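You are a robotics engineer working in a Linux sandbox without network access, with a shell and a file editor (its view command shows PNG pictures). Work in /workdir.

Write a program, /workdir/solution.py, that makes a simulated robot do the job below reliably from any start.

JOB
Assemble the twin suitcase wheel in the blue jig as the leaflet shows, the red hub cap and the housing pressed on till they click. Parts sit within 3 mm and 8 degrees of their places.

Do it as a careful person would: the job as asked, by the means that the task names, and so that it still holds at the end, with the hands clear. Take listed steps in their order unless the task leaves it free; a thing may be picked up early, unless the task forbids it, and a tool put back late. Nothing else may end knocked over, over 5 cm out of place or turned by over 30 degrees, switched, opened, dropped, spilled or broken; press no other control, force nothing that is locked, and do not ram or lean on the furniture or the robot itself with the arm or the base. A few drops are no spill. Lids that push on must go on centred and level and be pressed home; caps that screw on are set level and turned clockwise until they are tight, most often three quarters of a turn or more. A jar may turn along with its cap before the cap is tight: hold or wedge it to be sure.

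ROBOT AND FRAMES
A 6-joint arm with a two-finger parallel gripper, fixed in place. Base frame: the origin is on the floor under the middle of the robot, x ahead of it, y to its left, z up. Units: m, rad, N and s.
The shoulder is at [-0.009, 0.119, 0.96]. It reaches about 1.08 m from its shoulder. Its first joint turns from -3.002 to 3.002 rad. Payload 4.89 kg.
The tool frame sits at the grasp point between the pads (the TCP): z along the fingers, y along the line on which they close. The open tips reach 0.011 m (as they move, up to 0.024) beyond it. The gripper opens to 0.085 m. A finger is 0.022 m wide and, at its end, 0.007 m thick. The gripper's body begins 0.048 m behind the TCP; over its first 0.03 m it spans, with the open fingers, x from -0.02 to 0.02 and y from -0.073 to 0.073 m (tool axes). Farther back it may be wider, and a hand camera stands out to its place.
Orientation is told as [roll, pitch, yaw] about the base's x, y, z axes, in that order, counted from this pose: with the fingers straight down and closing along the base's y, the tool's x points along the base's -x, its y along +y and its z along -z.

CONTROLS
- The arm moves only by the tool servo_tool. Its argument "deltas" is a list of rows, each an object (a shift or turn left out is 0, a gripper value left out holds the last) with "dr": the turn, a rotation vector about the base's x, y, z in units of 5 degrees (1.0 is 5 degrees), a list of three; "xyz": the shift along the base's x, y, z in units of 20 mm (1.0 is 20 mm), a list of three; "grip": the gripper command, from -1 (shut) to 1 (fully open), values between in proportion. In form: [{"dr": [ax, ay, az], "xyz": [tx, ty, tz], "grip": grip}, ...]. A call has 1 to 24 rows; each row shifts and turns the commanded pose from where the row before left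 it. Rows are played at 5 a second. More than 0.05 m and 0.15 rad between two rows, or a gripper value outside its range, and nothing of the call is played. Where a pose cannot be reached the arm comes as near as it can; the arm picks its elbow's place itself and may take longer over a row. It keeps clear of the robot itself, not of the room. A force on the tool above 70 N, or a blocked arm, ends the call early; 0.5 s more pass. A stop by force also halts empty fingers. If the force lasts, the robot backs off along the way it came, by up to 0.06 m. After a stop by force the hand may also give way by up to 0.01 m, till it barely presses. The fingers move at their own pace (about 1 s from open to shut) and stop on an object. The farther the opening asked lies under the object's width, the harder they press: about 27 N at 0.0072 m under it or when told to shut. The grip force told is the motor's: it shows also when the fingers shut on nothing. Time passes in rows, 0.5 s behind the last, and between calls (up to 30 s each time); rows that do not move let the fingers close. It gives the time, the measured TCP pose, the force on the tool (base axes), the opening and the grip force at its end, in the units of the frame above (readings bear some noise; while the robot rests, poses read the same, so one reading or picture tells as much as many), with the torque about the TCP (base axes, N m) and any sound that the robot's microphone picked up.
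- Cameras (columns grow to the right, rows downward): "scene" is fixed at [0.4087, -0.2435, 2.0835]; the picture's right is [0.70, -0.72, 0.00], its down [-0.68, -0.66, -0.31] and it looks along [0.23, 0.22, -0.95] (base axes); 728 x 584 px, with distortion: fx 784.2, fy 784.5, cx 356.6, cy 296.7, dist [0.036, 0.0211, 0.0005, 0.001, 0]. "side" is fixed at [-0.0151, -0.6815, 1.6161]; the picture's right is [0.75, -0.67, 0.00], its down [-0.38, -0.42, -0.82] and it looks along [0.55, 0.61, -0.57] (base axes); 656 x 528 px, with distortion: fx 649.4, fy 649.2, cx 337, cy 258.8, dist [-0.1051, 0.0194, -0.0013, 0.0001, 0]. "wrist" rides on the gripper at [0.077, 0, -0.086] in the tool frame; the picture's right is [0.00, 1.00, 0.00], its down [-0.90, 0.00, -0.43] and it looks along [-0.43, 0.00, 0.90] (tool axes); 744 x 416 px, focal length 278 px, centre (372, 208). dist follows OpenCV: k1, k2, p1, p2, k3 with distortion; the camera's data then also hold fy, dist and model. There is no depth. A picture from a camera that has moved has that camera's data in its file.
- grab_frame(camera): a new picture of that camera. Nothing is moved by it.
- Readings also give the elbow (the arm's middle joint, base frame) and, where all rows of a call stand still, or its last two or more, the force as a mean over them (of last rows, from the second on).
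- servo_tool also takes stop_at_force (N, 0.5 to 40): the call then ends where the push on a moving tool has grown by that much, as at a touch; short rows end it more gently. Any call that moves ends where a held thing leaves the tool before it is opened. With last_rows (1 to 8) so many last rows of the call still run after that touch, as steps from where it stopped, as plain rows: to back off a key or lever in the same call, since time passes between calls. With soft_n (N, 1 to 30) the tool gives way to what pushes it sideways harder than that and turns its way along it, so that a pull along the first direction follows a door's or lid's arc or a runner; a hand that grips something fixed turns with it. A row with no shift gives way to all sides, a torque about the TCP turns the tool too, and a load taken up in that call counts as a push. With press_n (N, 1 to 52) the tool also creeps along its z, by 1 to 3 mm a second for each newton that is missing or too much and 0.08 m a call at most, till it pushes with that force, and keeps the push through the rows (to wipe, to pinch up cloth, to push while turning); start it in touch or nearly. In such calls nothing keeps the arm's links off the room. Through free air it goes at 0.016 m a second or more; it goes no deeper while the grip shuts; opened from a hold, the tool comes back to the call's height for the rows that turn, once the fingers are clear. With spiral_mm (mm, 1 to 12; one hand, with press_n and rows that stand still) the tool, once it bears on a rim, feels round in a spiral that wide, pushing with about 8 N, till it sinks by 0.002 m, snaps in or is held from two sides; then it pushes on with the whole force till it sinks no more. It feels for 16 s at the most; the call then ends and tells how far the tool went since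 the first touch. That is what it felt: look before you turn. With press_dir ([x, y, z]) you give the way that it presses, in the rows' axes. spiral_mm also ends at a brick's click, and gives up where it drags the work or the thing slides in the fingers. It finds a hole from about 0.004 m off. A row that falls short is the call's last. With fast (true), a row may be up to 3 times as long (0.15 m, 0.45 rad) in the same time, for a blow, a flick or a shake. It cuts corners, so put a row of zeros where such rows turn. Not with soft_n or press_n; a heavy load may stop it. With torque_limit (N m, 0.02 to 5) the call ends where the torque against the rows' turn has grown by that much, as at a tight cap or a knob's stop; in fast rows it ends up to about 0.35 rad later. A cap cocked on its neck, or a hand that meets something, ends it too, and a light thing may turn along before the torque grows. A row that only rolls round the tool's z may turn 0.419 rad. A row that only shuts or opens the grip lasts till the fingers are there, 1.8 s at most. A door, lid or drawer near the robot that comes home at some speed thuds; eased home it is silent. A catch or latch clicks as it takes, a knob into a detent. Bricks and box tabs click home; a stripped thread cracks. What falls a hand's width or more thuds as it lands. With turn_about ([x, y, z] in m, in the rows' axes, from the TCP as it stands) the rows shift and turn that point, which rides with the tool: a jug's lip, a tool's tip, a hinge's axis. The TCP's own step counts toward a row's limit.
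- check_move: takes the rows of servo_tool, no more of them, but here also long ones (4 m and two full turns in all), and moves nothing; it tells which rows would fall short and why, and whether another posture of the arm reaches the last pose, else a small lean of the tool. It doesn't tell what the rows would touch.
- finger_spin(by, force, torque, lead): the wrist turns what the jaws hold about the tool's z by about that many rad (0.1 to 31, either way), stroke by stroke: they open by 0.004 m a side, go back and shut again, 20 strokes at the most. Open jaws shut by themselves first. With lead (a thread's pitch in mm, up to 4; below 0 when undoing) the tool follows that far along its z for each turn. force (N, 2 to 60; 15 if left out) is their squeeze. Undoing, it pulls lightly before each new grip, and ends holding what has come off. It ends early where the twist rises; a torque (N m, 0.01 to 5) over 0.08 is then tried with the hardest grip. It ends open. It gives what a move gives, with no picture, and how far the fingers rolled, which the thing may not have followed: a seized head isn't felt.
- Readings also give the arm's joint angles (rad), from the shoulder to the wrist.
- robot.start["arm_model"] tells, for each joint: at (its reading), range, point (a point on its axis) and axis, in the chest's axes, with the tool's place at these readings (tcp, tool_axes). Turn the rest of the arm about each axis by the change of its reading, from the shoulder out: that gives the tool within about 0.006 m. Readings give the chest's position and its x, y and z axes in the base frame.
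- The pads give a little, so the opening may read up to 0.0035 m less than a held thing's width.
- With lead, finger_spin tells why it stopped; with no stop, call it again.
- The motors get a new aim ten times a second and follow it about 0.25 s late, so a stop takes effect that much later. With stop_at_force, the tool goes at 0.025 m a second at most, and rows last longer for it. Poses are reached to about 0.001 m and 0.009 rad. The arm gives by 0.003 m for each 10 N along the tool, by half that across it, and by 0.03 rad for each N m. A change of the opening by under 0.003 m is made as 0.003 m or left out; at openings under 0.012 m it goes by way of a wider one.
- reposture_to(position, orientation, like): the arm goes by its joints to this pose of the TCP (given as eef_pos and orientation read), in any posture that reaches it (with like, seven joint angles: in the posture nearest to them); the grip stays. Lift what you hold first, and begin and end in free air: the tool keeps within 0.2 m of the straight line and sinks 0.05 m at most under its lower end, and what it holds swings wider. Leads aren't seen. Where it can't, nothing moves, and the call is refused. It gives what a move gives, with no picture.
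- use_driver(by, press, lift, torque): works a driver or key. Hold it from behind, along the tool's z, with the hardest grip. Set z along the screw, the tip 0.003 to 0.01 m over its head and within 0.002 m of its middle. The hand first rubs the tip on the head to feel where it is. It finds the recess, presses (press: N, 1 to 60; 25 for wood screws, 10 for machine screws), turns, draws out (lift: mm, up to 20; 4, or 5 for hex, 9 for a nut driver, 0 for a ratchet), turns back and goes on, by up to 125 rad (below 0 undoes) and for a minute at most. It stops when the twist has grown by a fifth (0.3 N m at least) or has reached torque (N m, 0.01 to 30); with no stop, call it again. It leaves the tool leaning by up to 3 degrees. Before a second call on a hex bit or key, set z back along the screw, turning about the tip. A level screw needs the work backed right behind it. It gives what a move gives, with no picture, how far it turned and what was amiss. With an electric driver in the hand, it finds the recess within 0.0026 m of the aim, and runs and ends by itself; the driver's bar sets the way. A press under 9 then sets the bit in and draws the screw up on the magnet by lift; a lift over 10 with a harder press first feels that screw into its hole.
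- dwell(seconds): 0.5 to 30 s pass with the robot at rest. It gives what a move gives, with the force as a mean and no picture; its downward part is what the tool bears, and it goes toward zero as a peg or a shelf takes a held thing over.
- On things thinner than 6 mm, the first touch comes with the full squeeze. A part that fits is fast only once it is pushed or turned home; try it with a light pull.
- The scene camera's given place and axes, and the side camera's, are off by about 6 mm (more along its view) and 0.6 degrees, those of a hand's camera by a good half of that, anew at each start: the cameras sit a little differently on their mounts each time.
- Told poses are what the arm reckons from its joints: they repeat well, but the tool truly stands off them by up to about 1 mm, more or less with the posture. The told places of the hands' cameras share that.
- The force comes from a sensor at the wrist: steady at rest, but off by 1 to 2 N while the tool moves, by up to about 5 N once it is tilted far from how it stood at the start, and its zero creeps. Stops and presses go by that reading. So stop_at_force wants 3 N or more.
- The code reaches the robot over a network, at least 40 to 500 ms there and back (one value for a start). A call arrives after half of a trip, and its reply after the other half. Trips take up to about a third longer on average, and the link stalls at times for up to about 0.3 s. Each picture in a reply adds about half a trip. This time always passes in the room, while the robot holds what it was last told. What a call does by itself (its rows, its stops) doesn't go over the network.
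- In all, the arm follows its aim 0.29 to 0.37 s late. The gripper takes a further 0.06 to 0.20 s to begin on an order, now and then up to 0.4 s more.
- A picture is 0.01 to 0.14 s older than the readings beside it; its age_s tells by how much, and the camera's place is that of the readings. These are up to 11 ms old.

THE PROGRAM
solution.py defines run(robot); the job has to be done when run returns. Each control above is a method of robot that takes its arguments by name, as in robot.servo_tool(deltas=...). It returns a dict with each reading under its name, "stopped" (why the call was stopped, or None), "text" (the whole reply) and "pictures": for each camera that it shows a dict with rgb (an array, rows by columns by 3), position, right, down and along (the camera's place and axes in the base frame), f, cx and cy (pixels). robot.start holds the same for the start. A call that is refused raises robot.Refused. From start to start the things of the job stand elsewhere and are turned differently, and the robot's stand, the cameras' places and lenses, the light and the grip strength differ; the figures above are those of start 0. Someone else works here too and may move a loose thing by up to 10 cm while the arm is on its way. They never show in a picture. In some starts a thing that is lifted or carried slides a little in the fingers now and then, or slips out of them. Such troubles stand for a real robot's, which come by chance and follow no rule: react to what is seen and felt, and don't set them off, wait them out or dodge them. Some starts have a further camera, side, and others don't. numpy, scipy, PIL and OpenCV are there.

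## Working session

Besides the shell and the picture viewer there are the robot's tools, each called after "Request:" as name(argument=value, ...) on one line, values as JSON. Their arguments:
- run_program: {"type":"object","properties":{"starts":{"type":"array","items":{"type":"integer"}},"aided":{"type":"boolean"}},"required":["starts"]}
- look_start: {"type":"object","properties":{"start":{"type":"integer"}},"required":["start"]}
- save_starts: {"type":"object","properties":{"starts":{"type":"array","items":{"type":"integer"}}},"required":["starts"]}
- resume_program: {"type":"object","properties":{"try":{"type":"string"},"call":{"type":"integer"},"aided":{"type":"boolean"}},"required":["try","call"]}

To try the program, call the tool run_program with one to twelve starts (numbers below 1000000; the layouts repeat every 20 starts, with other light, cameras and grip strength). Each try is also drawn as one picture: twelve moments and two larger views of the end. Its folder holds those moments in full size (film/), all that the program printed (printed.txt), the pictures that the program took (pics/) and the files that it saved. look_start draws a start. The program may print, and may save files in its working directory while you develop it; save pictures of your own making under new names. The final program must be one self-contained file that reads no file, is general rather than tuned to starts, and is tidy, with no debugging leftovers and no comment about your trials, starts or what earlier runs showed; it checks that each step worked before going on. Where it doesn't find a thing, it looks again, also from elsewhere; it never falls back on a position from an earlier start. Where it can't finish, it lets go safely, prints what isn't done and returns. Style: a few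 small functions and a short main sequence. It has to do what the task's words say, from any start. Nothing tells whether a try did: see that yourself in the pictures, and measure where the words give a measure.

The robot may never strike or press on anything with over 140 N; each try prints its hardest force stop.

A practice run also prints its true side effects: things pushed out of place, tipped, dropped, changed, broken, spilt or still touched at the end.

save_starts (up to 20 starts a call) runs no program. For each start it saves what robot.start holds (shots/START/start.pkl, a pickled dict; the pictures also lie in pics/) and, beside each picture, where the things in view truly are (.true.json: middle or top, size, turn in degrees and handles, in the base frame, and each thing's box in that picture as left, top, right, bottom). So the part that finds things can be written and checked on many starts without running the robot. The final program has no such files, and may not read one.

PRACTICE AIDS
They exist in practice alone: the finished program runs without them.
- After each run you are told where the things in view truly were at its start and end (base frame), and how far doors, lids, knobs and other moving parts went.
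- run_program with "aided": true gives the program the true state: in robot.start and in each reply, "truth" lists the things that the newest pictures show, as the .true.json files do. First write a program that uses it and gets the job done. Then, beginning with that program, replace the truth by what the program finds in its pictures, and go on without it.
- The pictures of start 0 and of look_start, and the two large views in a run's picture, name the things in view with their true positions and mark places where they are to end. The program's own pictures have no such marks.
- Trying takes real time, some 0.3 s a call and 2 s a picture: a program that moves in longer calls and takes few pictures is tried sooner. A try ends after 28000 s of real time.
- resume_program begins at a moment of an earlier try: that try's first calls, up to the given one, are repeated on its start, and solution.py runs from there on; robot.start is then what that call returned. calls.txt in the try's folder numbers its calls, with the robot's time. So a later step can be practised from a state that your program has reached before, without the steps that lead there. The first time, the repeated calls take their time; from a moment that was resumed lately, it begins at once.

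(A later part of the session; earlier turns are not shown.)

```bash
cd /workdir && ls && ls dev && wc -l dev/*.py && cat dev/build.sh && cat dev/vision.py
```

```text
dev
pics
runs
shots
solution.py
start0
view
base.py
build.sh
cal0.py
cal14.npy
cal14b.npy
cal4.npy
colstat.py
debug.py
edge.py
exp_drop.py
log.sh
m_fing.py
m_jig.py
m_jig2.py
m_jig3.py
m_parts.py
ov.py
proto.py
robot.py
sheet.py
sum.sh
t_bad.py
t_find.py
vision.py
   48 dev/base.py
   29 dev/cal0.py
   36 dev/colstat.py
   55 dev/debug.py
  119 dev/edge.py
   28 dev/exp_drop.py
   14 dev/m_fing.py
   16 dev/m_jig.py
   13 dev/m_jig2.py
   10 dev/m_jig3.py
   22 dev/m_parts.py
   24 dev/ov.py
  234 dev/proto.py
  372 dev/robot.py
   10 dev/sheet.py
   18 dev/t_bad.py
   22 dev/t_find.py
  401 dev/vision.py
 1471 total
cd /workdir; if [ "$1" = final ]; then cat dev/vision.py dev/robot.py > solution.py; else cat dev/vision.py dev/robot.py dev/debug.py > solution.py; fi; python -c "import solution"
"""Assemble the twin suitcase wheel in the blue jig, guided by the wrist camera.

Lengths are in mm, angles in degrees, and poses are 4x4 matrices. Things are located by
matching edge models of them to the pictures, both on the table and in the fingers.
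"""
from dataclasses import dataclass

import cv2
import numpy as np
from numpy.lib.stride_tricks import sliding_window_view
from numpy.linalg import inv, norm
from scipy.spatial import ConvexHull, cKDTree
from scipy.spatial.transform import Rotation


# ---------------------------------------------------------------- poses

DOWN = np.diag([-1.0, 1.0, -1.0, 1.0])  # the tool's axes with the fingers straight down


def pose(xyz=(0, 0, 0), yaw=0, pitch=0, roll=0):
    T = np.eye(4)
    T[:3, :3] = Rotation.from_euler('ZYX', [yaw, pitch, roll], degrees=True).as_matrix()
    T[:3, 3] = xyz
    return T


def apply(T, points):
    return np.asarray(points) @ T[:3, :3].T + T[:3, 3]


def nudge(x):
    """The pose made of the shift x[:3] and the rotation vector x[3:]."""
    T = pose(x[:3])
    T[:3, :3] = Rotation.from_rotvec(x[3:], degrees=True).as_matrix()
    return T


def turn_of(T):
    return Rotation.from_matrix(T[:3, :3]).as_rotvec(degrees=True)


def angles_of(tool):
    """Yaw, pitch and roll of a tool pose."""
    return Rotation.from_matrix((tool @ DOWN)[:3, :3]).as_euler('ZYX', degrees=True)


# ---------------------------------------------------------------- edge models

def ring(radius, height, axis=2, at=(0, 0)):
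    a = np.arange(32) * np.pi / 16
    return np.insert(np.c_[np.cos(a), np.sin(a)] * radius + at, axis, height, axis=1)


def turned(profile, axis=2, at=(0, 0)):
    return np.vstack([ring(radius, height, axis, at) for radius, height in profile])


def prism(outline, ends, axis=2):
    return np.vstack([np.insert(np.array(outline, float), axis, end, axis=1) for end in ends])


def box(xs, ys, zs):
    return np.array([(x, y, z) for x in xs for y in ys for z in zs], float)


class Shape:
    """A union of convex solids, with circles (points, normal) marked on its faces."""

    def __init__(self, solids, circles=()):
        self.solids, self.planes, edges = solids, [], []
        for points in solids:
            hull = ConvexHull(points)
            self.planes.append(np.unique(hull.equations.round(4), axis=0))
            for i, neighbours in enumerate(hull.neighbors):
                for j in neighbours[neighbours > i]:
                    n1, n2 = hull.equations[[i, j], :3]
                    if n1 @ n2 < 0.9999:
                        a, b = points[np.intersect1d(hull.simplices[i], hull.simplices[j])]
                        edges.append((a, b, n1, n2, n1 @ n2 < 0.93))
        for points, normal in circles:
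            edges += [(a, b, normal, normal, True) for a, b in zip(points, np.roll(points, 1, 0))]
        rows = []
        for a, b, *faces in edges:
            count = np.ceil(norm(b - a) / 1.5)
            for t in np.arange(0.5, count) / count:
                rows.append((a + t * (b - a), (b - a) / norm(b - a), *faces))
        self.points, self.tangents, self.face1, self.face2, self.sharp = map(np.array, zip(*rows))

    def hides(self, points, eye):
        hidden = np.zeros(len(points), bool)
        for planes in self.planes:
            slope = (eye - points) @ planes[:, :3].T + 1e-9
            t = -(points @ planes[:, :3].T + planes[:, 3] + 0.08) / slope
            hidden |= np.where(slope < 0, t, 0).max(1) < np.where(slope > 0, t, 1).min(1)
        return hidden

    def outline(self, eye):
        """Indices of the edge points that are silhouettes or creases as seen from eye."""
        front1, front2 = (((eye - self.points) * n).sum(1) > 0 for n in (self.face1, self.face2))
        return np.flatnonzero((front1 != front2) | (self.sharp & front1))


def reach(width):
    """How far the fingertips stand beyond the TCP at this opening."""
    return np.sqrt(57.5 ** 2 - (width / 2 - 5.5) ** 2) - 33


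def finger_shape(width):
    tip, inner = reach(width), width / 2
    pad = box((-12, 12), (inner - 0.5, inner + 8), (tip - 40, tip + 0.5))
    links = np.vstack([box((-9, 9), (inner + 6, inner + 14), [tip - 6]),
                       box((-20, 20), (inner + 2, inner + 32), [tip - 40]),
                       box((-20, 20), (0, 75), [-70])])
    return Shape([solid * (1, side, 1) for solid in (pad, links) for side in (-1, 1)])


# ---------------------------------------------------------------- the jig and the parts

FULL, HALF, ROUND = range(-180, 180, 10), range(-90, 90, 10), range(1)


@dataclass
class Rest:
    """A way for a thing to lie, and how it is taken from there.

    The fingers close along the x axis of the frame in which its pose is given.
    """
    pose: np.ndarray            # in a frame on the table under its middle
    yaws: range                 # the turns of that frame that look different
    colour: str
    spots: np.ndarray           # points of the thing that show that colour
    tips: tuple = (0, 0, 0)     # where the fingertips go, in that frame
    width: float = 0            # its width between the pads
    lean: float = 0             # the hand's pitch for taking it


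@dataclass
class Thing:
    name: str
    shape: Shape
    rests: list


JIG = Thing('jig', Shape(
    [box((-39.6, 39.6), (-57.5, 61.6), (0.9, 9.2)),
     turned([(18.75, 9.2), (18.75, 20.9)]),
     turned([(4.76, 9.2), (4.76, 54.1)], at=(0, 30.7))]
    + [turned([(4.3, 9.2), (4.3, 12.2)], at=(x, y)) for x in (-30.4, 30.4) for y in (-47.8, 51.9)]
    + [prism([(11, 9.2), (11 + s * 18.8, 9.2), (11 + s * 18.8, 33.3), (11 + s * 15, 33.3), (11, 18.4)],
             (-36.3, -28.5), axis=1) for s in (-1, 1)],
    [(ring(11.5, 20.9), (0, 0, 1))]),
    [Rest(pose(), range(-180, 180, 5), 'blue', box((-33, -15, 15, 33), (-38, -15, 15, 42), [9]))])

PIN = Thing('axle pin', Shape(
    [turned([(11, 0), (11, 6)]), turned([(4, 6), (4, 49), (2.6, 52)])]),
    [Rest(pose(), ROUND, 'light', ring(7.5, 6), (0, 0, 28), 8),
     Rest(pose((0, -24, 11.8), roll=-99.2), FULL, 'light',
          np.vstack([box((-5, 0, 5), [-8], [3]), box([0], [-3], range(10, 50, 4))]), (0, 11, 4.4), 8, -20)])

WHEEL = Thing('wheel', Shape(
    [turned([(20, -6), (24.5, -5), (24.5, 5), (20, 6)])],
    [(ring(r, s * h), (0, 0, s)) for r, h in ((20, 6.05), (9.5, 6.5), (4.25, 6.5)) for s in (-1, 1)]),
    [Rest(pose((0, 0, 6.5)), ROUND, 'light', ring(14, 3), (0, 0, 2), 49.5)])

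CAP = Thing('hub cap', Shape(
    [turned([(10.75, 0), (10.75, 8.3), (10.5, 9.1), (10, 9.8), (9.2, 10.4), (8, 10.8)])]),
    [Rest(pose(), ROUND, 'red', ring(7, 5), (0, 0, 2), 21.5)])

FORK = Thing('fork', Shape(
    [turned([(11, -5.5), (11, 5.5)]),
     prism([(-9.9, -2), (9.9, -2), (25.2, -29.5), (-3.2, -29.5)], (-5.4, 5.4)),
     turned([(16, -29.4), (16, -37)], 1, (11, 0)),
     turned([(5, -37), (5, -60.3), (3.3, -64)], 1, (11, 0))],
    [(ring(4.2, s * 5.5), (0, 0, s)) for s in (-1, 1)]),
    [Rest(pose((-7, 19, 28)), FULL, 'dark',
          np.vstack([ring(8, 0), ring(9, 0, at=(8, -20)), ring(12, -33, 1, (11, 0))]), (4, -17, 24), 32)])

BEARING = Thing('thrust bearing', Shape(
    [turned([(16.5, -5), (16.5, 5)], 1)],
    [(ring(6.25, s * 5, 1), (0, s, 0)) for s in (-1, 1)]),
    [Rest(pose((0, 0, 22.5)), HALF, 'glint', box(range(-9, 10, 3), (-3, 3), [15]), (0, -5, 17.5), 33),
     Rest(pose((0, 0, 5), roll=-90), ROUND, 'light', ring(11, -5, 1), (0, -5, 4.8), 33, -20)])

HOUSING = Thing('housing', Shape(
    [prism([(-19.1, 0), (19.1, 0), (22.8, -27), (-22.8, -27)], (-19.4, 19.4)),
     box((-29, 29), (-31, -27), (-20, 20))],
    [(ring(5.5, 0, 1), (0, 1, 0))]),
    [Rest(pose((0, 16, 20)), FULL, 'dark', box((-17, 0, 17), (-4, -15, -27), (-16, 16)), (0, 2, 12), 45)])


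# ---------------------------------------------------------------- pictures

def tints(rgb):
    """Brightness, redness and blueness, as logarithms."""
    r, g, b = np.log(cv2.GaussianBlur(rgb.astype(np.float32), (0, 0), 0.8) + 6).transpose(2, 0, 1)
    return np.dstack([g, r - g, b - g])


def table_tint(rgb):
    tint = tints(rgb)
    return np.median(tint[(tint[..., 1] > 0.04) & (tint[..., 2] < -0.1)], axis=0)


def colour_masks(rgb, table):
    bright, red, blue = (tints(rgb) - table).transpose(2, 0, 1)
    around = tints(cv2.medianBlur(rgb, 51)) - table
    on_board = (around[..., 0] < -0.2) & (abs(around[..., 1]) < 0.1) & (around[..., 2] > 0.07)
    grey = (abs(red + 0.19) < 0.08) & (abs(blue - 0.3) < 0.13)
    masks = {'light': grey & (bright > -0.45), 'dark': grey & (bright < -0.3),
             'glint': on_board & (bright > around[..., 0] + 0.25),
             'red': red > 0.45, 'blue': (blue > 0.5) & (red < -0.25),
             'wood': (abs(red) < 0.09) & (abs(blue - 0.07) < 0.2)}
    return {name: mask.astype(np.float32) for name, mask in masks.items()}


def edge_maps(image):
    """How clearly an edge runs across each of eight directions, from 0 to 1."""
    gx, gy = (cv2.Sobel(image, cv2.CV_32F, *d) / 8 for d in ((1, 0), (0, 1)))
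    across = np.array([norm(gx * np.cos(a) + gy * np.sin(a), axis=2) for a in np.arange(8) * np.pi / 8])
    clear = np.maximum(across - np.roll(across, 4, axis=0), 0)
    return np.array([cv2.dilate(c / (c + 0.15), np.ones((2, 2))) for c in clear.astype(np.float32)])


class View:
    """A wrist picture, with the fingers and other known things as (shape, pose) blockers."""

    def __init__(self, picture, tool, width, table, mount, blockers=()):
        self.rgb, self.tool = picture['rgb'], tool
        self.focal, self.centre = picture['f'], np.array([picture['cx'], picture['cy']])
        self.camera = pose(np.array(picture['position']) * 1000)
        self.camera[:3, :3] = np.c_[picture['right'], picture['down'], picture['along']]
        self.camera = self.camera @ mount
        self.blockers = [(finger_shape(width), tool), *blockers]
        self.image = cv2.GaussianBlur(np.sqrt(self.rgb.astype(np.float32) + 4), (0, 0), 0.7)
        self.masks = colour_masks(self.rgb, table)

    def project(self, points):
        q = apply(inv(self.camera), points)
        return self.centre + self.focal * q[:, :2] / np.maximum(q[:, 2:], 1)

    def index(self, pixels):
        return np.clip(pixels, 0, 2 * self.centre - 1).round().astype(int)

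    def shows_wood(self, points):
        """Which points lie in free air, as bare wood is seen behind them."""
        pixels = self.project(points)
        u, v = self.index(pixels).T
        return (self.masks['wood'][v, u] > 0) & (abs(pixels - self.centre) < self.centre).all(1)

    def on_level(self, pixel, z):
        ray = self.camera[:3, :3] @ np.append((pixel - self.centre) / self.focal, 1)
        return self.camera[:3, 3] + ray * (z - self.camera[2, 3]) / ray[2]

    def covered(self):
        """The pixels taken up by blockers other than the jig, on which a part may lie."""
        mask = np.zeros(self.rgb.shape[:2], np.float32)
        for shape, T in self.blockers:
            for solid in shape.solids if shape is not JIG.shape else ():
                cv2.fillConvexPoly(mask, cv2.convexHull(self.project(apply(T, solid)).astype(np.int32)), 1)
        return cv2.dilate(mask, np.ones((5, 5)))

    def edges(self, shape, T, most=None):
        """The edge points of a shape that this view shows, their pixels and their normals."""
        eye = self.camera[:3, 3]
        i = shape.outline(apply(inv(T), eye))
        i = i[::len(i) // most + 1] if most else i
        for other, place in [(shape, T), *self.blockers]:
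            i = i[~other.hides(apply(inv(place) @ T, shape.points[i]), apply(inv(place), eye))]
        pixels = self.project(apply(T, shape.points[i]))
        along = self.project(apply(T, shape.points[i] + 0.1 * shape.tangents[i])) - pixels
        normals = along[:, ::-1] * (1, -1) / norm(along, axis=1, keepdims=True)
        inside = (abs(pixels - self.centre) < self.centre - 4).all(1)
        return shape.points[i][inside], pixels[inside], normals[inside]

    def match(self, shape, T, span):
        """Pair the shape's edge points with picture edges up to span pixels away."""
        points, pixels, normals = self.edges(shape, T)
        if not len(points):
            return points, pixels, normals, np.zeros(0)
        steps, profile = np.arange(-span - 1, span + 1.01, 0.25), 0
        for side in (-1, 0, 1):
            q = (pixels + side * normals[:, ::-1] * (1, -1))[:, None] + steps[:, None] * normals[:, None]
            profile += cv2.remap(self.image, q.astype(np.float32), None, cv2.INTER_CUBIC,
                                 borderMode=cv2.BORDER_REPLICATE) / 3
        slope, steps = norm(profile[:, 4:] - profile[:, :-4], axis=2), steps[3:-3]
        peaks = slope[:, 1:-1] * (slope[:, 1:-1] >= np.maximum(slope[:, :-2], slope[:, 2:]))
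        best = (np.sqrt(peaks) * np.exp(-0.5 * (steps / span) ** 2)).argmax(1)
        weights = np.clip(peaks[np.arange(len(best)), best] / 0.6 - 0.2, 0, 1)
        return points, pixels + steps[best, None] * normals, normals, weights


def fit(views, shape, guess, frame, freedom, spans=(5, 3, 2, 1.5), mount_freedom=()):
    """Refine a pose by the shifts and turns of frame, each held back by its freedom.

    With mount_freedom the views' cameras are corrected as well. Returns the pose,
    that correction, and the share of the shape's edges that the pictures bear out.
    """
    stiffness = 1 / (np.r_[freedom, mount_freedom] + 1e-4) ** 2
    cameras, x = [view.camera for view in views], np.zeros(len(stiffness))

    def state(x):
        mount = nudge(x[6:]) if len(x) > 6 else np.eye(4)
        for view, camera in zip(views, cameras):
            view.camera = camera @ mount
        return frame @ nudge(x[:6]) @ inv(frame) @ guess, mount

    def errors(x):
        T = state(x)[0]
        return np.concatenate([((view.project(apply(T, points)) - pixels) * normals).sum(1)
                               for view, (points, pixels, normals, _) in zip(views, matches)])

    for span in spans:
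        T = state(x)[0]
        matches = [view.match(shape, T, span) for view in views]
        weights, error = np.concatenate([match[3] for match in matches]), errors(x)
        slopes = np.array([(errors(x + 1e-4 * e) - error) / 1e-4 for e in np.eye(len(x))])
        for _ in range(4):
            weighted = slopes * weights / (1 + (3 * error / span) ** 2)
            x -= np.linalg.solve(weighted @ slopes.T + np.diag(stiffness), weighted @ error + stiffness * x)
            error = errors(x)
    return *state(x), (weights * (abs(error) < 0.8)).sum() / max(len(error), 30)


def colour_peaks(view, paint, level, radius):
    """Places on a level where a colour gathers in a patch, with bare ground round it."""
    size = radius * view.focal / (view.camera[2, 3] - level)
    wide = (int(4 * size),) * 2
    gathered = cv2.GaussianBlur(paint, (0, 0), size / 3) - 1.5 * cv2.blur(paint, wide)
    gathered *= cv2.blur(view.masks['wood'] + 0.5 * view.masks['blue'], wide) > 0.35
    for _ in range(12):
        _, height, _, pixel = cv2.minMaxLoc(gathered)
        if height < 0.05:
            break
        cv2.circle(gathered, pixel, int(0.8 * size), 0, -1)
        yield view.on_level(pixel, level)


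def surroundings(shape, rest):
    """Points on the table just outside a thing that lies at rest."""
    grid = box(range(-80, 81, 5), range(-80, 81, 5), [0])
    gap = cKDTree(apply(rest.pose, shape.points)[:, :2]).query(grid[:, :2])[0]
    return grid[(gap > 5) & (gap < 10)]


@dataclass
class Sighting:
    score: float
    rest: Rest
    foot: np.ndarray            # the frame on the table that its rest refers to

    @property
    def pose(self):
        return self.foot @ self.rest.pose


def sightings(view, thing, table_z, near=None):
    """Likely poses of a thing in a view, judged by its edges, colour and surroundings."""
    free = 1 - view.covered()
    ground = np.max([view.masks['wood'], 0.7 * view.masks['blue'], 0.6 * (1 - free)], axis=0)
    edges, pad, found = edge_maps(view.image), 60, []
    for rest in thing.rests:
        paint = view.masks[rest.colour] * free
        maps = np.pad(np.concatenate([edges, [paint, ground]]), ((0, 0), (pad, pad), (pad, pad)))
        level = table_z + apply(rest.pose, rest.spots)[:, 2].mean()
        around = surroundings(thing.shape, rest)
        radius = norm(around, axis=1).max()
        for peak in colour_peaks(view, paint, level, radius):
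            if near is not None and norm(peak[:2] - near[:2]) > 50:
                continue
            half = min(int(max(8, 0.45 * radius) * view.focal / norm(peak - view.camera[:3, 3])), pad)
            windows = sliding_window_view(maps, (2 * half + 1,) * 2, axis=(1, 2))

            def mean_of(layer, pixels):
                u, v = (view.index(pixels) + pad - half).T
                return windows[layer, v, u].mean(0)

            tries = []
            for yaw in rest.yaws:
                foot = pose((*peak[:2], table_z), yaw)
                T = foot @ rest.pose
                colour = mean_of(8, view.project(apply(T, rest.spots)))
                if colour.max() < 0.4:
                    continue
                _, pixels, normals = view.edges(thing.shape, T, most=120)
                if len(pixels) < 25:
                    continue
                halo = apply(foot, around)
                halo = halo[~thing.shape.hides(apply(inv(T), halo), apply(inv(T), view.camera[:3, 3]))]
                bare = np.minimum(1, mean_of(9, view.project(halo)) / 0.85)
                layers = np.round(np.arctan2(normals[:, 1], normals[:, 0]) * 8 / np.pi).astype(int) % 8
                score = mean_of(layers, pixels) * np.sqrt(colour) * bare
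                shift = np.array(np.unravel_index(score.argmax(), score.shape))[::-1] - half
                moved = view.on_level(view.project([peak])[0] + shift, level) - peak
                tries.append(Sighting(score.max(), rest, pose(moved) @ foot))
            found += best_first(tries)[:1]
    return best_first(found)


def best_first(found):
    return sorted(found, key=lambda sighting: -sighting.score)
```

```bash
cd /workdir && cat dev/robot.py
```

```text
# ---------------------------------------------------------------- the arm

def upright(tool):
    """The tool's pose with most of its lean taken out."""
    yaw, pitch, roll = angles_of(tool)
    return pose(tool[:3, 3], yaw, np.clip(pitch, -26, 26), roll) @ DOWN


class Arm:
    """The robot, with the pose it was last sent to and what it has heard."""

    def __init__(self, robot):
        self.robot, self.reading, self.snapped = robot, robot.start, False
        self.aim = self.tool

    @property
    def tool(self):
        roll, pitch, yaw = np.degrees(self.reading['orientation'])
        return pose(np.array(self.reading['eef_pos']) * 1000, yaw, pitch, roll) @ DOWN

    @property
    def width(self):
        return self.reading['gripper_width'] * 1000

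    def call(self, control, **arguments):
        self.reading = getattr(self.robot, control)(**arguments)
        heard = [line for line in self.reading['text'].splitlines() if line.startswith('heard')]
        self.snapped |= any('snap' in line or 'click' in line for line in heard)
        return self.reading['stopped']

    def move(self, goal, step=30, **options):
        """Go straight to a pose. Returns why the move was stopped, or None."""
        start, angles = self.aim[:3, 3], angles_of(self.aim)
        shift, turn = goal[:3, 3] - start, angles_of(goal) - angles
        count = int(max(norm(shift) / step, norm(turn) / 7)) + 1
        way = [pose(start + shift * t, *(angles + turn * t)) @ DOWN for t in np.linspace(0, 1, count + 1)]
        rows = [{'xyz': list((b - a)[:3, 3] / 20), 'dr': list(turn_of(b @ inv(a)) / 5)}
                for a, b in zip(way, way[1:])]
        for first in range(0, count, 24):
            if stopped := self.call('servo_tool', deltas=rows[first:first + 24], **options):
                self.aim = self.tool
                return stopped
        self.aim = goal.copy()
        if not options:
            # The rows are relative, so in free air the reckoned aim is drawn toward the readings.
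            self.aim[:3, 3] += 0.6 * (self.tool - goal)[:3, 3]
            self.aim[:3, :3] = nudge(np.r_[0, 0, 0, 0.3 * turn_of(self.tool @ inv(goal))])[:3, :3] @ goal[:3, :3]

    def settle(self, goal):
        for _ in range(4):
            stopped = self.move(goal)
            if stopped or norm((self.tool - goal)[:3, 3]) < 0.6:
                return stopped

    def rise(self, z):
        if z > self.aim[2, 3] + 1:
            return self.move(pose((0, 0, z - self.aim[2, 3])) @ self.aim, 15)

    def travel(self, goal, z):
        """Go up to height z, across with the hand nearly upright, and down to the goal."""
        if stopped := self.rise(z):
            return stopped
        above = pose((0, 0, max(0, z - goal[2, 3]))) @ goal
        for leg, step in ((upright(self.aim), 30), (upright(above), 30), (above, 30), (goal, 15)):
            if norm((leg - self.aim)[:3, 3]) > 2 or norm(turn_of(leg @ inv(self.aim))) > 2:
                if stopped := self.move(leg, step):
                    return stopped

    def grip(self, width):
        self.call('servo_tool', deltas=[{'grip': float(np.clip(width / 42.5 - 1, -1, 1))}])

    def press(self, way, forces):
        """Push harder and harder till a snap is heard, then back off."""
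        for force in forces:
            self.call('servo_tool', deltas=[{}] * 8, press_n=force, press_dir=[float(c) for c in way])
            if self.snapped:
                break
        self.aim = self.tool
        self.move(pose(-(8 + 0.3 * force) * way) @ self.aim, 4)
        self.aim = self.tool

    def picture(self):
        self.call('dwell', seconds=0.5)
        return self.robot.grab_frame(camera='wrist')['pictures']['wrist']


# ---------------------------------------------------------------- finding things

class Trouble(Exception):
    """Something that keeps a step from being done."""


class Bench:
    """What is known of the table: the jig, the parts seated in it, and the latest overviews."""

    def __init__(self, arm):
        self.arm, self.table, self.mount = arm, None, np.eye(4)
        self.jig, self.fixed, self.overviews = pose((720, 60, 740)), [], {}

    @property
    def z(self):
        return self.jig[2, 3]

    def look(self):
        picture = self.arm.picture()
        if self.table is None:
            self.table = table_tint(picture['rgb'])
        return View(picture, self.arm.tool, self.arm.width, self.table, self.mount, self.fixed)

    def look_from(self, tool):
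        """Take a picture from a pose, with the fingers opened out of the way."""
        self.arm.rise(self.z + 105)
        if self.arm.width < 80:
            self.arm.grip(85)
        self.arm.travel(tool, max(tool[2, 3], self.z + 105))
        return self.look()

    def look_at(self, point, yaw, pitch, distance):
        tool = pose(yaw=yaw, pitch=pitch) @ DOWN
        sight = np.array((77, 0, -87)) + distance * np.array((-0.43, 0, 0.903))
        return self.look_from(pose(point - apply(tool, sight)) @ tool)

    def look_down(self, point, yaw=0, height=105):
        return self.look_from(pose((*point[:2], self.z + height), yaw) @ DOWN)

    def overview(self, offset):
        if offset not in self.overviews:
            self.overviews[offset] = self.look_down(self.jig[:2, 3] + offset, height=290)
        return self.overviews[offset]

    def crowding(self, tool, width, views=()):
        """The share of the hand, at this pose, that isn't seen to be in free air."""
        tip, inner = reach(width), width / 2
        hand = np.vstack([box((-13, 0, 13), (-inner - 10, -inner - 4, inner + 4, inner + 10), (tip - 6, tip - 20)),
                          box((-20, 20), (-inner - 32, inner + 32), (tip - 40, -55)),
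                          box((60, 80, 100), (-30, 0, 30), (-70, -100)),
                          turned([(42, -80), (45, -150), (55, -240)])[::4]])
        free = [view.shows_wood(apply(tool, hand)) for view in (*views, *self.overviews.values())]
        return 1 - np.any(free, axis=0).mean()


NEAR_VIEWS = [(-130, 120), (70, 120), (70, -170), (-130, -170)]
FAR_VIEWS = [(-250, -30), (-130, -380), (30, -380), (0, -30), (30, 350), (-130, 350)]


def candidates(bench, thing):
    """Sightings of a thing, best first; when they run out, it looks again and farther afield."""
    for offsets in (NEAR_VIEWS, NEAR_VIEWS, FAR_VIEWS):
        tried = []
        for seen in best_first([seen for offset in offsets
                                for seen in sightings(bench.overview(offset), thing, bench.z)]):
            place = seen.foot[:2, 3]
            if seen.score > 0.6 and len(tried) < 2 and all(norm(place - other) > 40 for other in tried):
                tried.append(place)
                yield seen
        bench.overviews.clear()


def close_look(bench, view, thing, near):
    found = sightings(view, thing, bench.z, near)
    return found[0] if found and found[0].score > 0.55 else None


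def find_jig(bench):
    """Locate the jig, and use it to measure how the wrist camera sits on its mount."""
    for seen in candidates(bench, JIG):
        views = [bench.look_at(apply(seen.foot, (0, 0, 20)), 0, 0, 220)]
        if not (seen := close_look(bench, views[0], JIG, seen.foot[:3, 3])):
            continue
        views += [bench.look_at(apply(seen.foot, (0, 0, 20)), yaw, pitch, 170)
                  for yaw, pitch in ((90, 0), (60, -25), (0, -25), (-60, -25), (-90, 0))]
        jig, mount, quality = fit(views, JIG.shape, seen.foot, seen.foot, (10, 10, 10, 0.05, 0.05, 5),
                                  (12, 10, 8, 5, 3, 2, 1.5, 1.5), (4, 4, 4, 0.4, 0.4, 0.4))
        if quality > 0.45:
            bench.jig, bench.mount = jig, mount
            bench.fixed.append((JIG.shape, jig))
            return
    raise Trouble('the jig was not found')


@dataclass
class Grasp:
    rest: Rest
    foot: np.ndarray
    lean: float
    side: float = 0             # 180 if the camera comes on the other side than usual

    @property
    def tool(self):
        tips = self.foot @ pose(self.rest.tips, self.side - 90, self.lean)
        return pose((0, 0, 0.19 * (self.rest.lean - self.lean))) @ tips @ DOWN @ pose((0, 0, -reach(self.rest.width)))


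def plan_grasp(bench, seen, view):
    """The roomiest way to take a part, if need be only to lay it down better."""
    rest = seen.rest
    turns = {ROUND: range(-180, 180, 15), HALF: (0, 180)}.get(rest.yaws, [0])
    direct = [(0, Grasp(rest, seen.foot @ pose(yaw=turn), rest.lean)) for turn in turns]
    other = [(0.25, Grasp(rest, seen.foot, 0, side)) for side in (0, 180)]

    def cost(option):
        tool = option[1].tool
        yaw = abs(angles_of(tool)[0])
        return option[0] + bench.crowding(tool, rest.width + 16, [view]) + yaw / 1500 + (yaw > 135)

    return min(direct + other, key=cost)[1]


def locate(bench, thing):
    """Find a loose part, measure it from close by, and plan its grasp. The hand ends up above it."""
    for seen in candidates(bench, thing):
        first = bench.look_down(seen.foot[:3, 3] + (-30, 40, 0))
        if not (seen := close_look(bench, first, thing, seen.foot[:3, 3])):
            continue
        grasp = plan_grasp(bench, seen, first)
        second = bench.look_down(grasp.foot[:3, 3], angles_of(grasp.tool)[0])
        freedom = (10, 10, 0.5, 0, 0, 0 if seen.rest.yaws == ROUND else 10)
        T, _, quality = fit([first, second], thing.shape, grasp.foot @ seen.rest.pose, grasp.foot,
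                            freedom, (8, 5, 3, 2, 1.5))
        if quality > 0.45:
            grasp.foot = T @ inv(seen.rest.pose)
            return grasp
    raise Trouble(f'the {thing.name} was not found')


# ---------------------------------------------------------------- handling a part

@dataclass
class Step:
    thing: Thing
    seat: tuple                 # the part's place in the jig
    way: tuple                  # the direction in which it goes on
    travel: float               # how far before its seat it is still clear
    clicks: bool = False


DOWNWARD, ALONG_STEM = (0, 0, -1), (0, 1, 0)
STEPS = [Step(PIN, (0, 0, 16), DOWNWARD, 11),
         Step(WHEEL, (0, 0, 28.5), DOWNWARD, 52),
         Step(FORK, (0, 0, 41), DOWNWARD, 39),
         Step(WHEEL, (0, 0, 53.5), DOWNWARD, 27),
         Step(CAP, (0, 0, 61.5), DOWNWARD, 13, clicks=True),
         Step(BEARING, (11, -42, 41), ALONG_STEM, 33),
         Step(HOUSING, (11, -47, 41), ALONG_STEM, 23, clicks=True)]


def pick(bench, thing, grasp):
    """Take a part. Returns its pose in the tool's frame, or None for a miss."""
    arm, rest, tool = bench.arm, grasp.rest, grasp.tool
    arm.grip(rest.width + 16)
    arm.settle(pose((0, 0, 55)) @ tool)
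    arm.move(tool, 5, stop_at_force=6)
    if arm.tool[2, 3] > tool[2, 3] + 2.5:
        return None
    arm.grip(0)
    if abs(arm.width - rest.width) > 2.5:
        return None
    for view in bench.overviews.values():
        view.blockers.append((thing.shape, grasp.foot @ rest.pose))
    held = inv(arm.tool) @ grasp.foot @ rest.pose
    held[1, 3] = (inv(tool) @ grasp.foot @ rest.pose)[1, 3]
    return held


def in_hand(bench, thing, held):
    view = bench.look()
    frame = view.tool @ pose((0, 0, 12))
    tight, _, q1 = fit([view], thing.shape, view.tool @ held, frame, (1, 0.7, 0.1, 0.1, 0.1, 1), (4, 3, 2, 1.5))
    loose, _, q2 = fit([view], thing.shape, view.tool @ held, frame, (4, 0.7, 4, 0.3, 3, 1), (12, 8, 5, 3, 2, 1.5))
    return inv(view.tool) @ (loose if q2 > q1 + 0.1 else tight)


def lift(bench, thing, held):
    """Raise a held part clear of everything. Returns the tool's height, or None if it was lost."""
    arm = bench.arm
    z = bench.z + 85 + apply(held, thing.shape.points)[:, 2].max()
    return None if arm.move(pose((0, 0, 15)) @ arm.aim, 5) or arm.rise(z) else z


def lay_down(bench, thing, rest, held):
    """Put a held part down on a bare stretch of the table, turned so that it is easy to take."""
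    arm = bench.arm
    spots = [bench.jig @ pose((x, y, 0), yaw) for x in range(-160, 1, 40) for y in range(-200, 281, 40)
             for yaw in (0, 45, 90)]

    def cost(spot):
        patch = apply(spot, turned([(r, 0) for r in (15, 35, 55)]))
        bare = np.any([view.shows_wood(patch) for view in bench.overviews.values()], axis=0).mean()
        far = norm((spot - arm.tool)[:2, 3]) / 5000
        return bench.crowding(spot @ rest.pose @ inv(held), rest.width + 14) - 2 * bare + far

    tool = min(spots, key=cost) @ rest.pose @ inv(held)
    if (z := lift(bench, thing, held)) and not arm.travel(pose((0, 0, 12)) @ tool, z):
        arm.move(pose((0, 0, -1)) @ tool, 2, stop_at_force=4)


def put_on(bench, step, held):
    arm, thing = bench.arm, step.thing
    seat, way = bench.jig @ pose(step.seat), bench.jig[:3, :3] @ step.way
    spare = max(0, angles_of(seat @ inv(held))[1] - 74)
    seat = seat @ pose(roll=-spare)
    entry = pose(-step.travel * way) @ seat
    if not (z := lift(bench, thing, held)):
        return False
    held = in_hand(bench, thing, held)
    if arm.travel(entry @ inv(held), z):
        return False
    held = in_hand(bench, thing, held)
    if arm.settle(entry @ inv(held)):
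        return False
    arm.move(pose(3 * way) @ seat @ inv(held), 2, stop_at_force=6)
    short = (seat - arm.tool @ held)[:3, 3] @ way
    print('short', round(short, 1))
    return True


def press_home(bench, step):
    """Push on the part's back with the shut fingers till it clicks."""
    arm = bench.arm
    seat, way = bench.jig @ pose(step.seat), bench.jig[:3, :3] @ step.way
    if step.thing is CAP:
        touch = seat @ pose((0, 0, 11), yaw=-90) @ DOWN @ pose((0, 0, -reach(0)))
    else:
        touch = seat @ pose((0, -31.5, -2), yaw=-90, pitch=10) @ DOWN @ pose((-11, 0, -reach(0)))
    arm.rise(bench.z + 110)
    arm.grip(0)
    arm.travel(pose(-6 * way) @ touch, bench.z + 110)
    arm.settle(pose(-6 * way) @ touch)
    arm.move(pose(4 * way) @ touch, 2, stop_at_force=4)
    arm.press(way, (15, 27, 38, 50))


def seated(bench, step):
    seat = bench.jig @ pose(step.seat)
    view = bench.look_at(apply(bench.jig, (0, -20, 40)), 0, -15, 180)
    T, _, quality = fit([view], step.thing.shape, seat, seat, (1, 1, 1, 1, 1, 1) + 3 * abs(np.r_[step.way, 0, 0, 0]))
    return quality > 0.45


def do_step(bench, step):
    arm, thing = bench.arm, step.thing
    for _ in range(8):
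        arm.snapped = False
        grasp = locate(bench, thing)
        held = pick(bench, thing, grasp)
        done = False
        if held is not None and (grasp.side or grasp.lean != grasp.rest.lean):
            lay_down(bench, thing, grasp.rest, held)
        elif held is not None:
            done = put_on(bench, step, held)
        arm.grip(grasp.rest.width + 14)
        if done and step.clicks and not arm.snapped:
            press_home(bench, step)
        if done and seated(bench, step):
            bench.fixed.append((thing.shape, bench.jig @ pose(step.seat)))
            return
        bench.overviews.clear()
    raise Trouble(f'the {thing.name} could not be put on')


def run(robot):
    arm = Arm(robot)
    bench = Bench(arm)
    try:
        find_jig(bench)
        for step in STEPS:
            do_step(bench, step)
    except Trouble as trouble:
        print('Not done:', trouble)
    arm.rise(bench.z + 200)
```

```bash
cd /workdir && cat dev/debug.py dev/exp_drop.py dev/ov.py dev/log.sh dev/sum.sh; ls runs | tail -20
```

```text
# ======== debug wrapper
import pickle, sys, time
np.set_printoptions(precision=1, suppress=True, linewidth=200)
import builtins
def print(*a, **k):
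    with open('log.txt', 'a') as f: builtins.print(*a, file=f)
    if str(a[0]).startswith(('Not done', 'Done')): builtins.print(*a)
_n = [0]; _truth = [None]
_SKIP = ('time_s','eef_pos','orientation','ft_force','ft_torque','gripper_width','grasp_force','joint angles','elbow','chest position','chest axes',"joints allow a turn about the tool's z of")
_call = Arm.call
def _dcall(self, control, **a):
    s = _call(self, control, **a); r = self.reading
    extra = [l.replace('the force on the tool changed by as much as was asked', 'FS').split('; the commanded')[0][:150] for l in r['text'].split('\n') if l.split(':')[0] not in _SKIP and not l.startswith('mean force')]
    if control != 'dwell' or extra:
        opts = {k: v for k, v in a.items() if k not in ('deltas', 'press_dir')}
        if 'deltas' in a and 'grip' in a['deltas'][0]: opts['grip'] = round((a['deltas'][0]['grip'] + 1) * 42.5)
        print(f"  {'mv' if not (opts or extra) else 'do'} {sys._getframe(2).f_code.co_name} {opts or ''} t={r['time_s']} p={self.tool[:3,3]} a={angles_of(self.tool)} F={r['ft_force']} w={self.width:.1f}", extra or '')
    return s
Arm.call = _dcall
def _dpicture(self):
    self.call('dwell', seconds=0.5)
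    r = self.robot.grab_frame(camera='wrist'); _truth[0] = r.get('truth')
    return r['pictures']['wrist']
Arm.picture = _dpicture
_View = View.__init__
def _dview(self, picture, tool, width, table, mount, blockers=()):
    _View(self, picture, tool, width, table, mount, blockers); _n[0] += 1; self.n = _n[0]; self.truth = _truth[0]
    pickle.dump((picture, tool, width, table, mount, [(_name(s), T) for s, T in blockers], _truth[0]), open(f'v{self.n:03d}.pkl', 'wb'))
View.__init__ = _dview
def _name(shape): return [t.name for t in (JIG, PIN, WHEEL, FORK, CAP, BEARING, HOUSING) if t.shape is shape][0]
_TN = {'wheel': 'suitcase wheel', 'fork': 'wheel fork', 'housing': 'wheel housing'}
_C = {'axle pin': (0, 0, 26), 'hub cap': (0, 0, 5.5), 'fork': (8, -26.5, 0), 'housing': (0, -15.5, 0)}
_fit = fit
_fits = []
def fit(views, shape, guess, frame, freedom, *a, **k):
    T, m, q = _fit(views, shape, guess, frame, freedom, *a, **k); name = _name(shape); v = views[-1]
    d = inv(frame) @ T @ inv(guess) @ frame; c = apply(T, _C.get(name, (0, 0, 0)))
    tr = sorted([t for t in v.truth or [] if t['name'] == _TN.get(name, name)], key=lambda t: norm(np.array(t['centre']) * 1000 - c))
    e = f"err={c - np.array(tr[0]['centre']) * 1000} true yaw/tilt={tr[0]['yaw']}/{tr[0]['tilt']}" if tr else ''
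    who = sys._getframe(1).f_code.co_name
    print(f"FIT {who} v{v.n} {name} q={q:.2f} c={c} ypr={Rotation.from_matrix(T[:3,:3]).as_euler('ZYX', degrees=True)} moved={d[:3,3]}{turn_of(d)} {e}", *([m[:3, 3], turn_of(m).round(2).tolist()] if name == 'jig' else []))
    _fits.append((who, v.n, name, T, q)); pickle.dump(_fits, open('fits.pkl', 'wb'))
    return T, m, q
_close = close_look
def close_look(bench, view, thing, near):
    hits = sightings(view, thing, bench.z, near)
    print('SEE', f'v{view.n}', thing.name, [(round(float(h.score), 2), [r is h.rest for r in thing.rests].index(True)) for h in hits[:4]], 'near', near)
    return _close(bench, view, thing, near)
_plan = plan_grasp
def plan_grasp(bench, seen, view):
    g = _plan(bench, seen, view)
    print('PLAN', angles_of(g.tool), 'side', g.side, 'crowd', round(bench.crowding(g.tool, g.rest.width + 16, [view]), 2))
    return g

def run(robot):
    rng = np.random.default_rng(int(abs(robot.start['eef_pos'][0]) * 1e4) + int(robot.start['pictures']['wrist']['rgb'].sum()) % 9973)
    arm = Arm(robot); bench = Bench(arm); find_jig(bench)
    for thing in (FORK, BEARING, HOUSING, CAP):
        try: grasp = locate(bench, thing)
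        except Trouble: continue
        held = pick(bench, thing, grasp)
        if held is None: arm.grip(60); continue
        z = lift(bench, thing, held)
        if z:
            p = arm.aim[:3, 3] + rng.uniform(0.25, 0.8) * (bench.jig[:3, 3] - arm.aim[:3, 3]) * (1, 1, 0)
            yaw = angles_of(arm.aim)[0]
            arm.move(pose(p, yaw, rng.uniform(-25, 25), rng.uniform(-8, 8)) @ DOWN)
            arm.call('servo_tool', deltas=[{'xyz': [0, 0.7, 0], 'grip': 1.0}] * 3); arm.aim = arm.tool
        arm.call('dwell', seconds=2)
    bench.overviews.clear()
    views = [bench.overview(o) for o in NEAR_VIEWS]
    truth = {t['name']: t for v in views for t in v.truth}
    out = []
    for name in ('wheel fork', 'thrust bearing', 'wheel housing', 'hub cap'):
        t = truth.get(name)
        if t and t['centre'][0] < bench.jig[0, 3] / 1000 + 0.17 and t['centre'][2] > 0.7:
            c = np.array(t['centre']) * 1000
            a = bench.look_down(c + (-30, 40, 0)); b = bench.look_down(c)
            out.append((name, t, [v.n for v in views], a.n, b.n))
        print('DROP', name, t and (t['centre'], t['yaw'], t['tilt']))
    pickle.dump((bench.jig, out), open('drops.pkl', 'wb'))
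"""ov.py RUN n[,n..] [half_w half_h scale cx cy] : crops with the fits drawn on a copy below"""
import sys, pickle, cv2, numpy as np, glob
sys.path.insert(0,'/workdir/dev')
from vision import *
import vision
TH={t.name:t for t in vars(vision).values() if isinstance(t,Thing)}
def load(run,n):
    pic,tool,w,table,mount,bl,truth=pickle.load(open(f'{run}/v{n:03d}.pkl','rb'))
    v=View(pic,tool,w,table,mount,[(TH[k].shape,T) for k,T in bl]); v.truth=truth; v.width=w; v.n=n; return v
def crop(v,items,c,hw,hh,sc):
    im=cv2.resize(np.ascontiguousarray(v.rgb[...,::-1]),None,fx=sc,fy=sc,interpolation=cv2.INTER_CUBIC)
    for k,(sh,T) in enumerate(items):
        for u,w in (v.edges(sh,T)[1]+0.5)*sc-0.5: cv2.circle(im,(int(round(u)),int(round(w))),0 if sc<4 else 1,[(0,255,0),(255,0,255),(0,255,255)][k%3],-1)
    im=np.pad(im,((hh*sc,)*2,(hw*sc,)*2,(0,0))); u,w=int(c[0]*sc),int(c[1]*sc)
    return im[w:w+2*hh*sc,u:u+2*hw*sc][::-1,::-1].copy()
if __name__=='__main__':
    cols=[]; hw,hh,sc=map(int,sys.argv[2:5]) if len(sys.argv)>2 else (70,60,3)
    for spec in sys.argv[1].split(','):
        r,n=spec.split(':'); n=int(n); run=sorted(glob.glob(f'/workdir/runs/*{r}'))[-1]; v=load(run,n)
        fits=[(TH[k].shape,T) for _,m,k,T,q in pickle.load(open(run+'/fits.pkl','rb')) if m==n]
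        c=v.project(apply(fits[0][1],[fits[0][0].points.mean(0)]))[0] if fits else v.centre
        a=crop(v,[],c,hw,hh,sc); cv2.putText(a,spec,(3,14),0,0.5,(0,255,255),1)
        cols.append(np.vstack([a,crop(v,fits,c,hw,hh,sc)]) if fits or len(sys.argv)<6 else a)
    cv2.imwrite('/workdir/view/a.png',np.hstack(cols))
sed -e "s/stopped: the force on the tool changed by as much[^]]*/FS/" $1/log.txt | grep -v "^  mv" | cut -c1-${2:-220}
for d in "$@"; do echo "== $d $(grep -c . $d/log.txt) lines"; grep "left the tool\|^Not done\|thud\|Traceback\|out of reach\|blocked" $d/log.txt | sed 's/ F=.*w=/ w=/' | cut -c1-170; grep "^short" $d/log.txt | tr '\n' ' ' | sed 's/short//g'; echo; grep "FIT seated" $d/log.txt | sed 's/.*v[0-9]* \(.*\) q=\([0-9.]*\).*/\2/' | tr '\n' ' '; echo "| snaps: $(grep 'snap' $d/log.txt | sed "s/ *do \([a-z_]*\) {\([^}]*\)}.*/\2/" | tr '\n' ';')"; done
009_start37
009_start38
009_start39
010_start41
011_start42
011_start43
011_start44
011_start45
012_start41
012_start43
013_start60
013_start61
013_start62
013_start63
013_start65
013_start67
013_start69
013_start73
013_start75
013_start76
```

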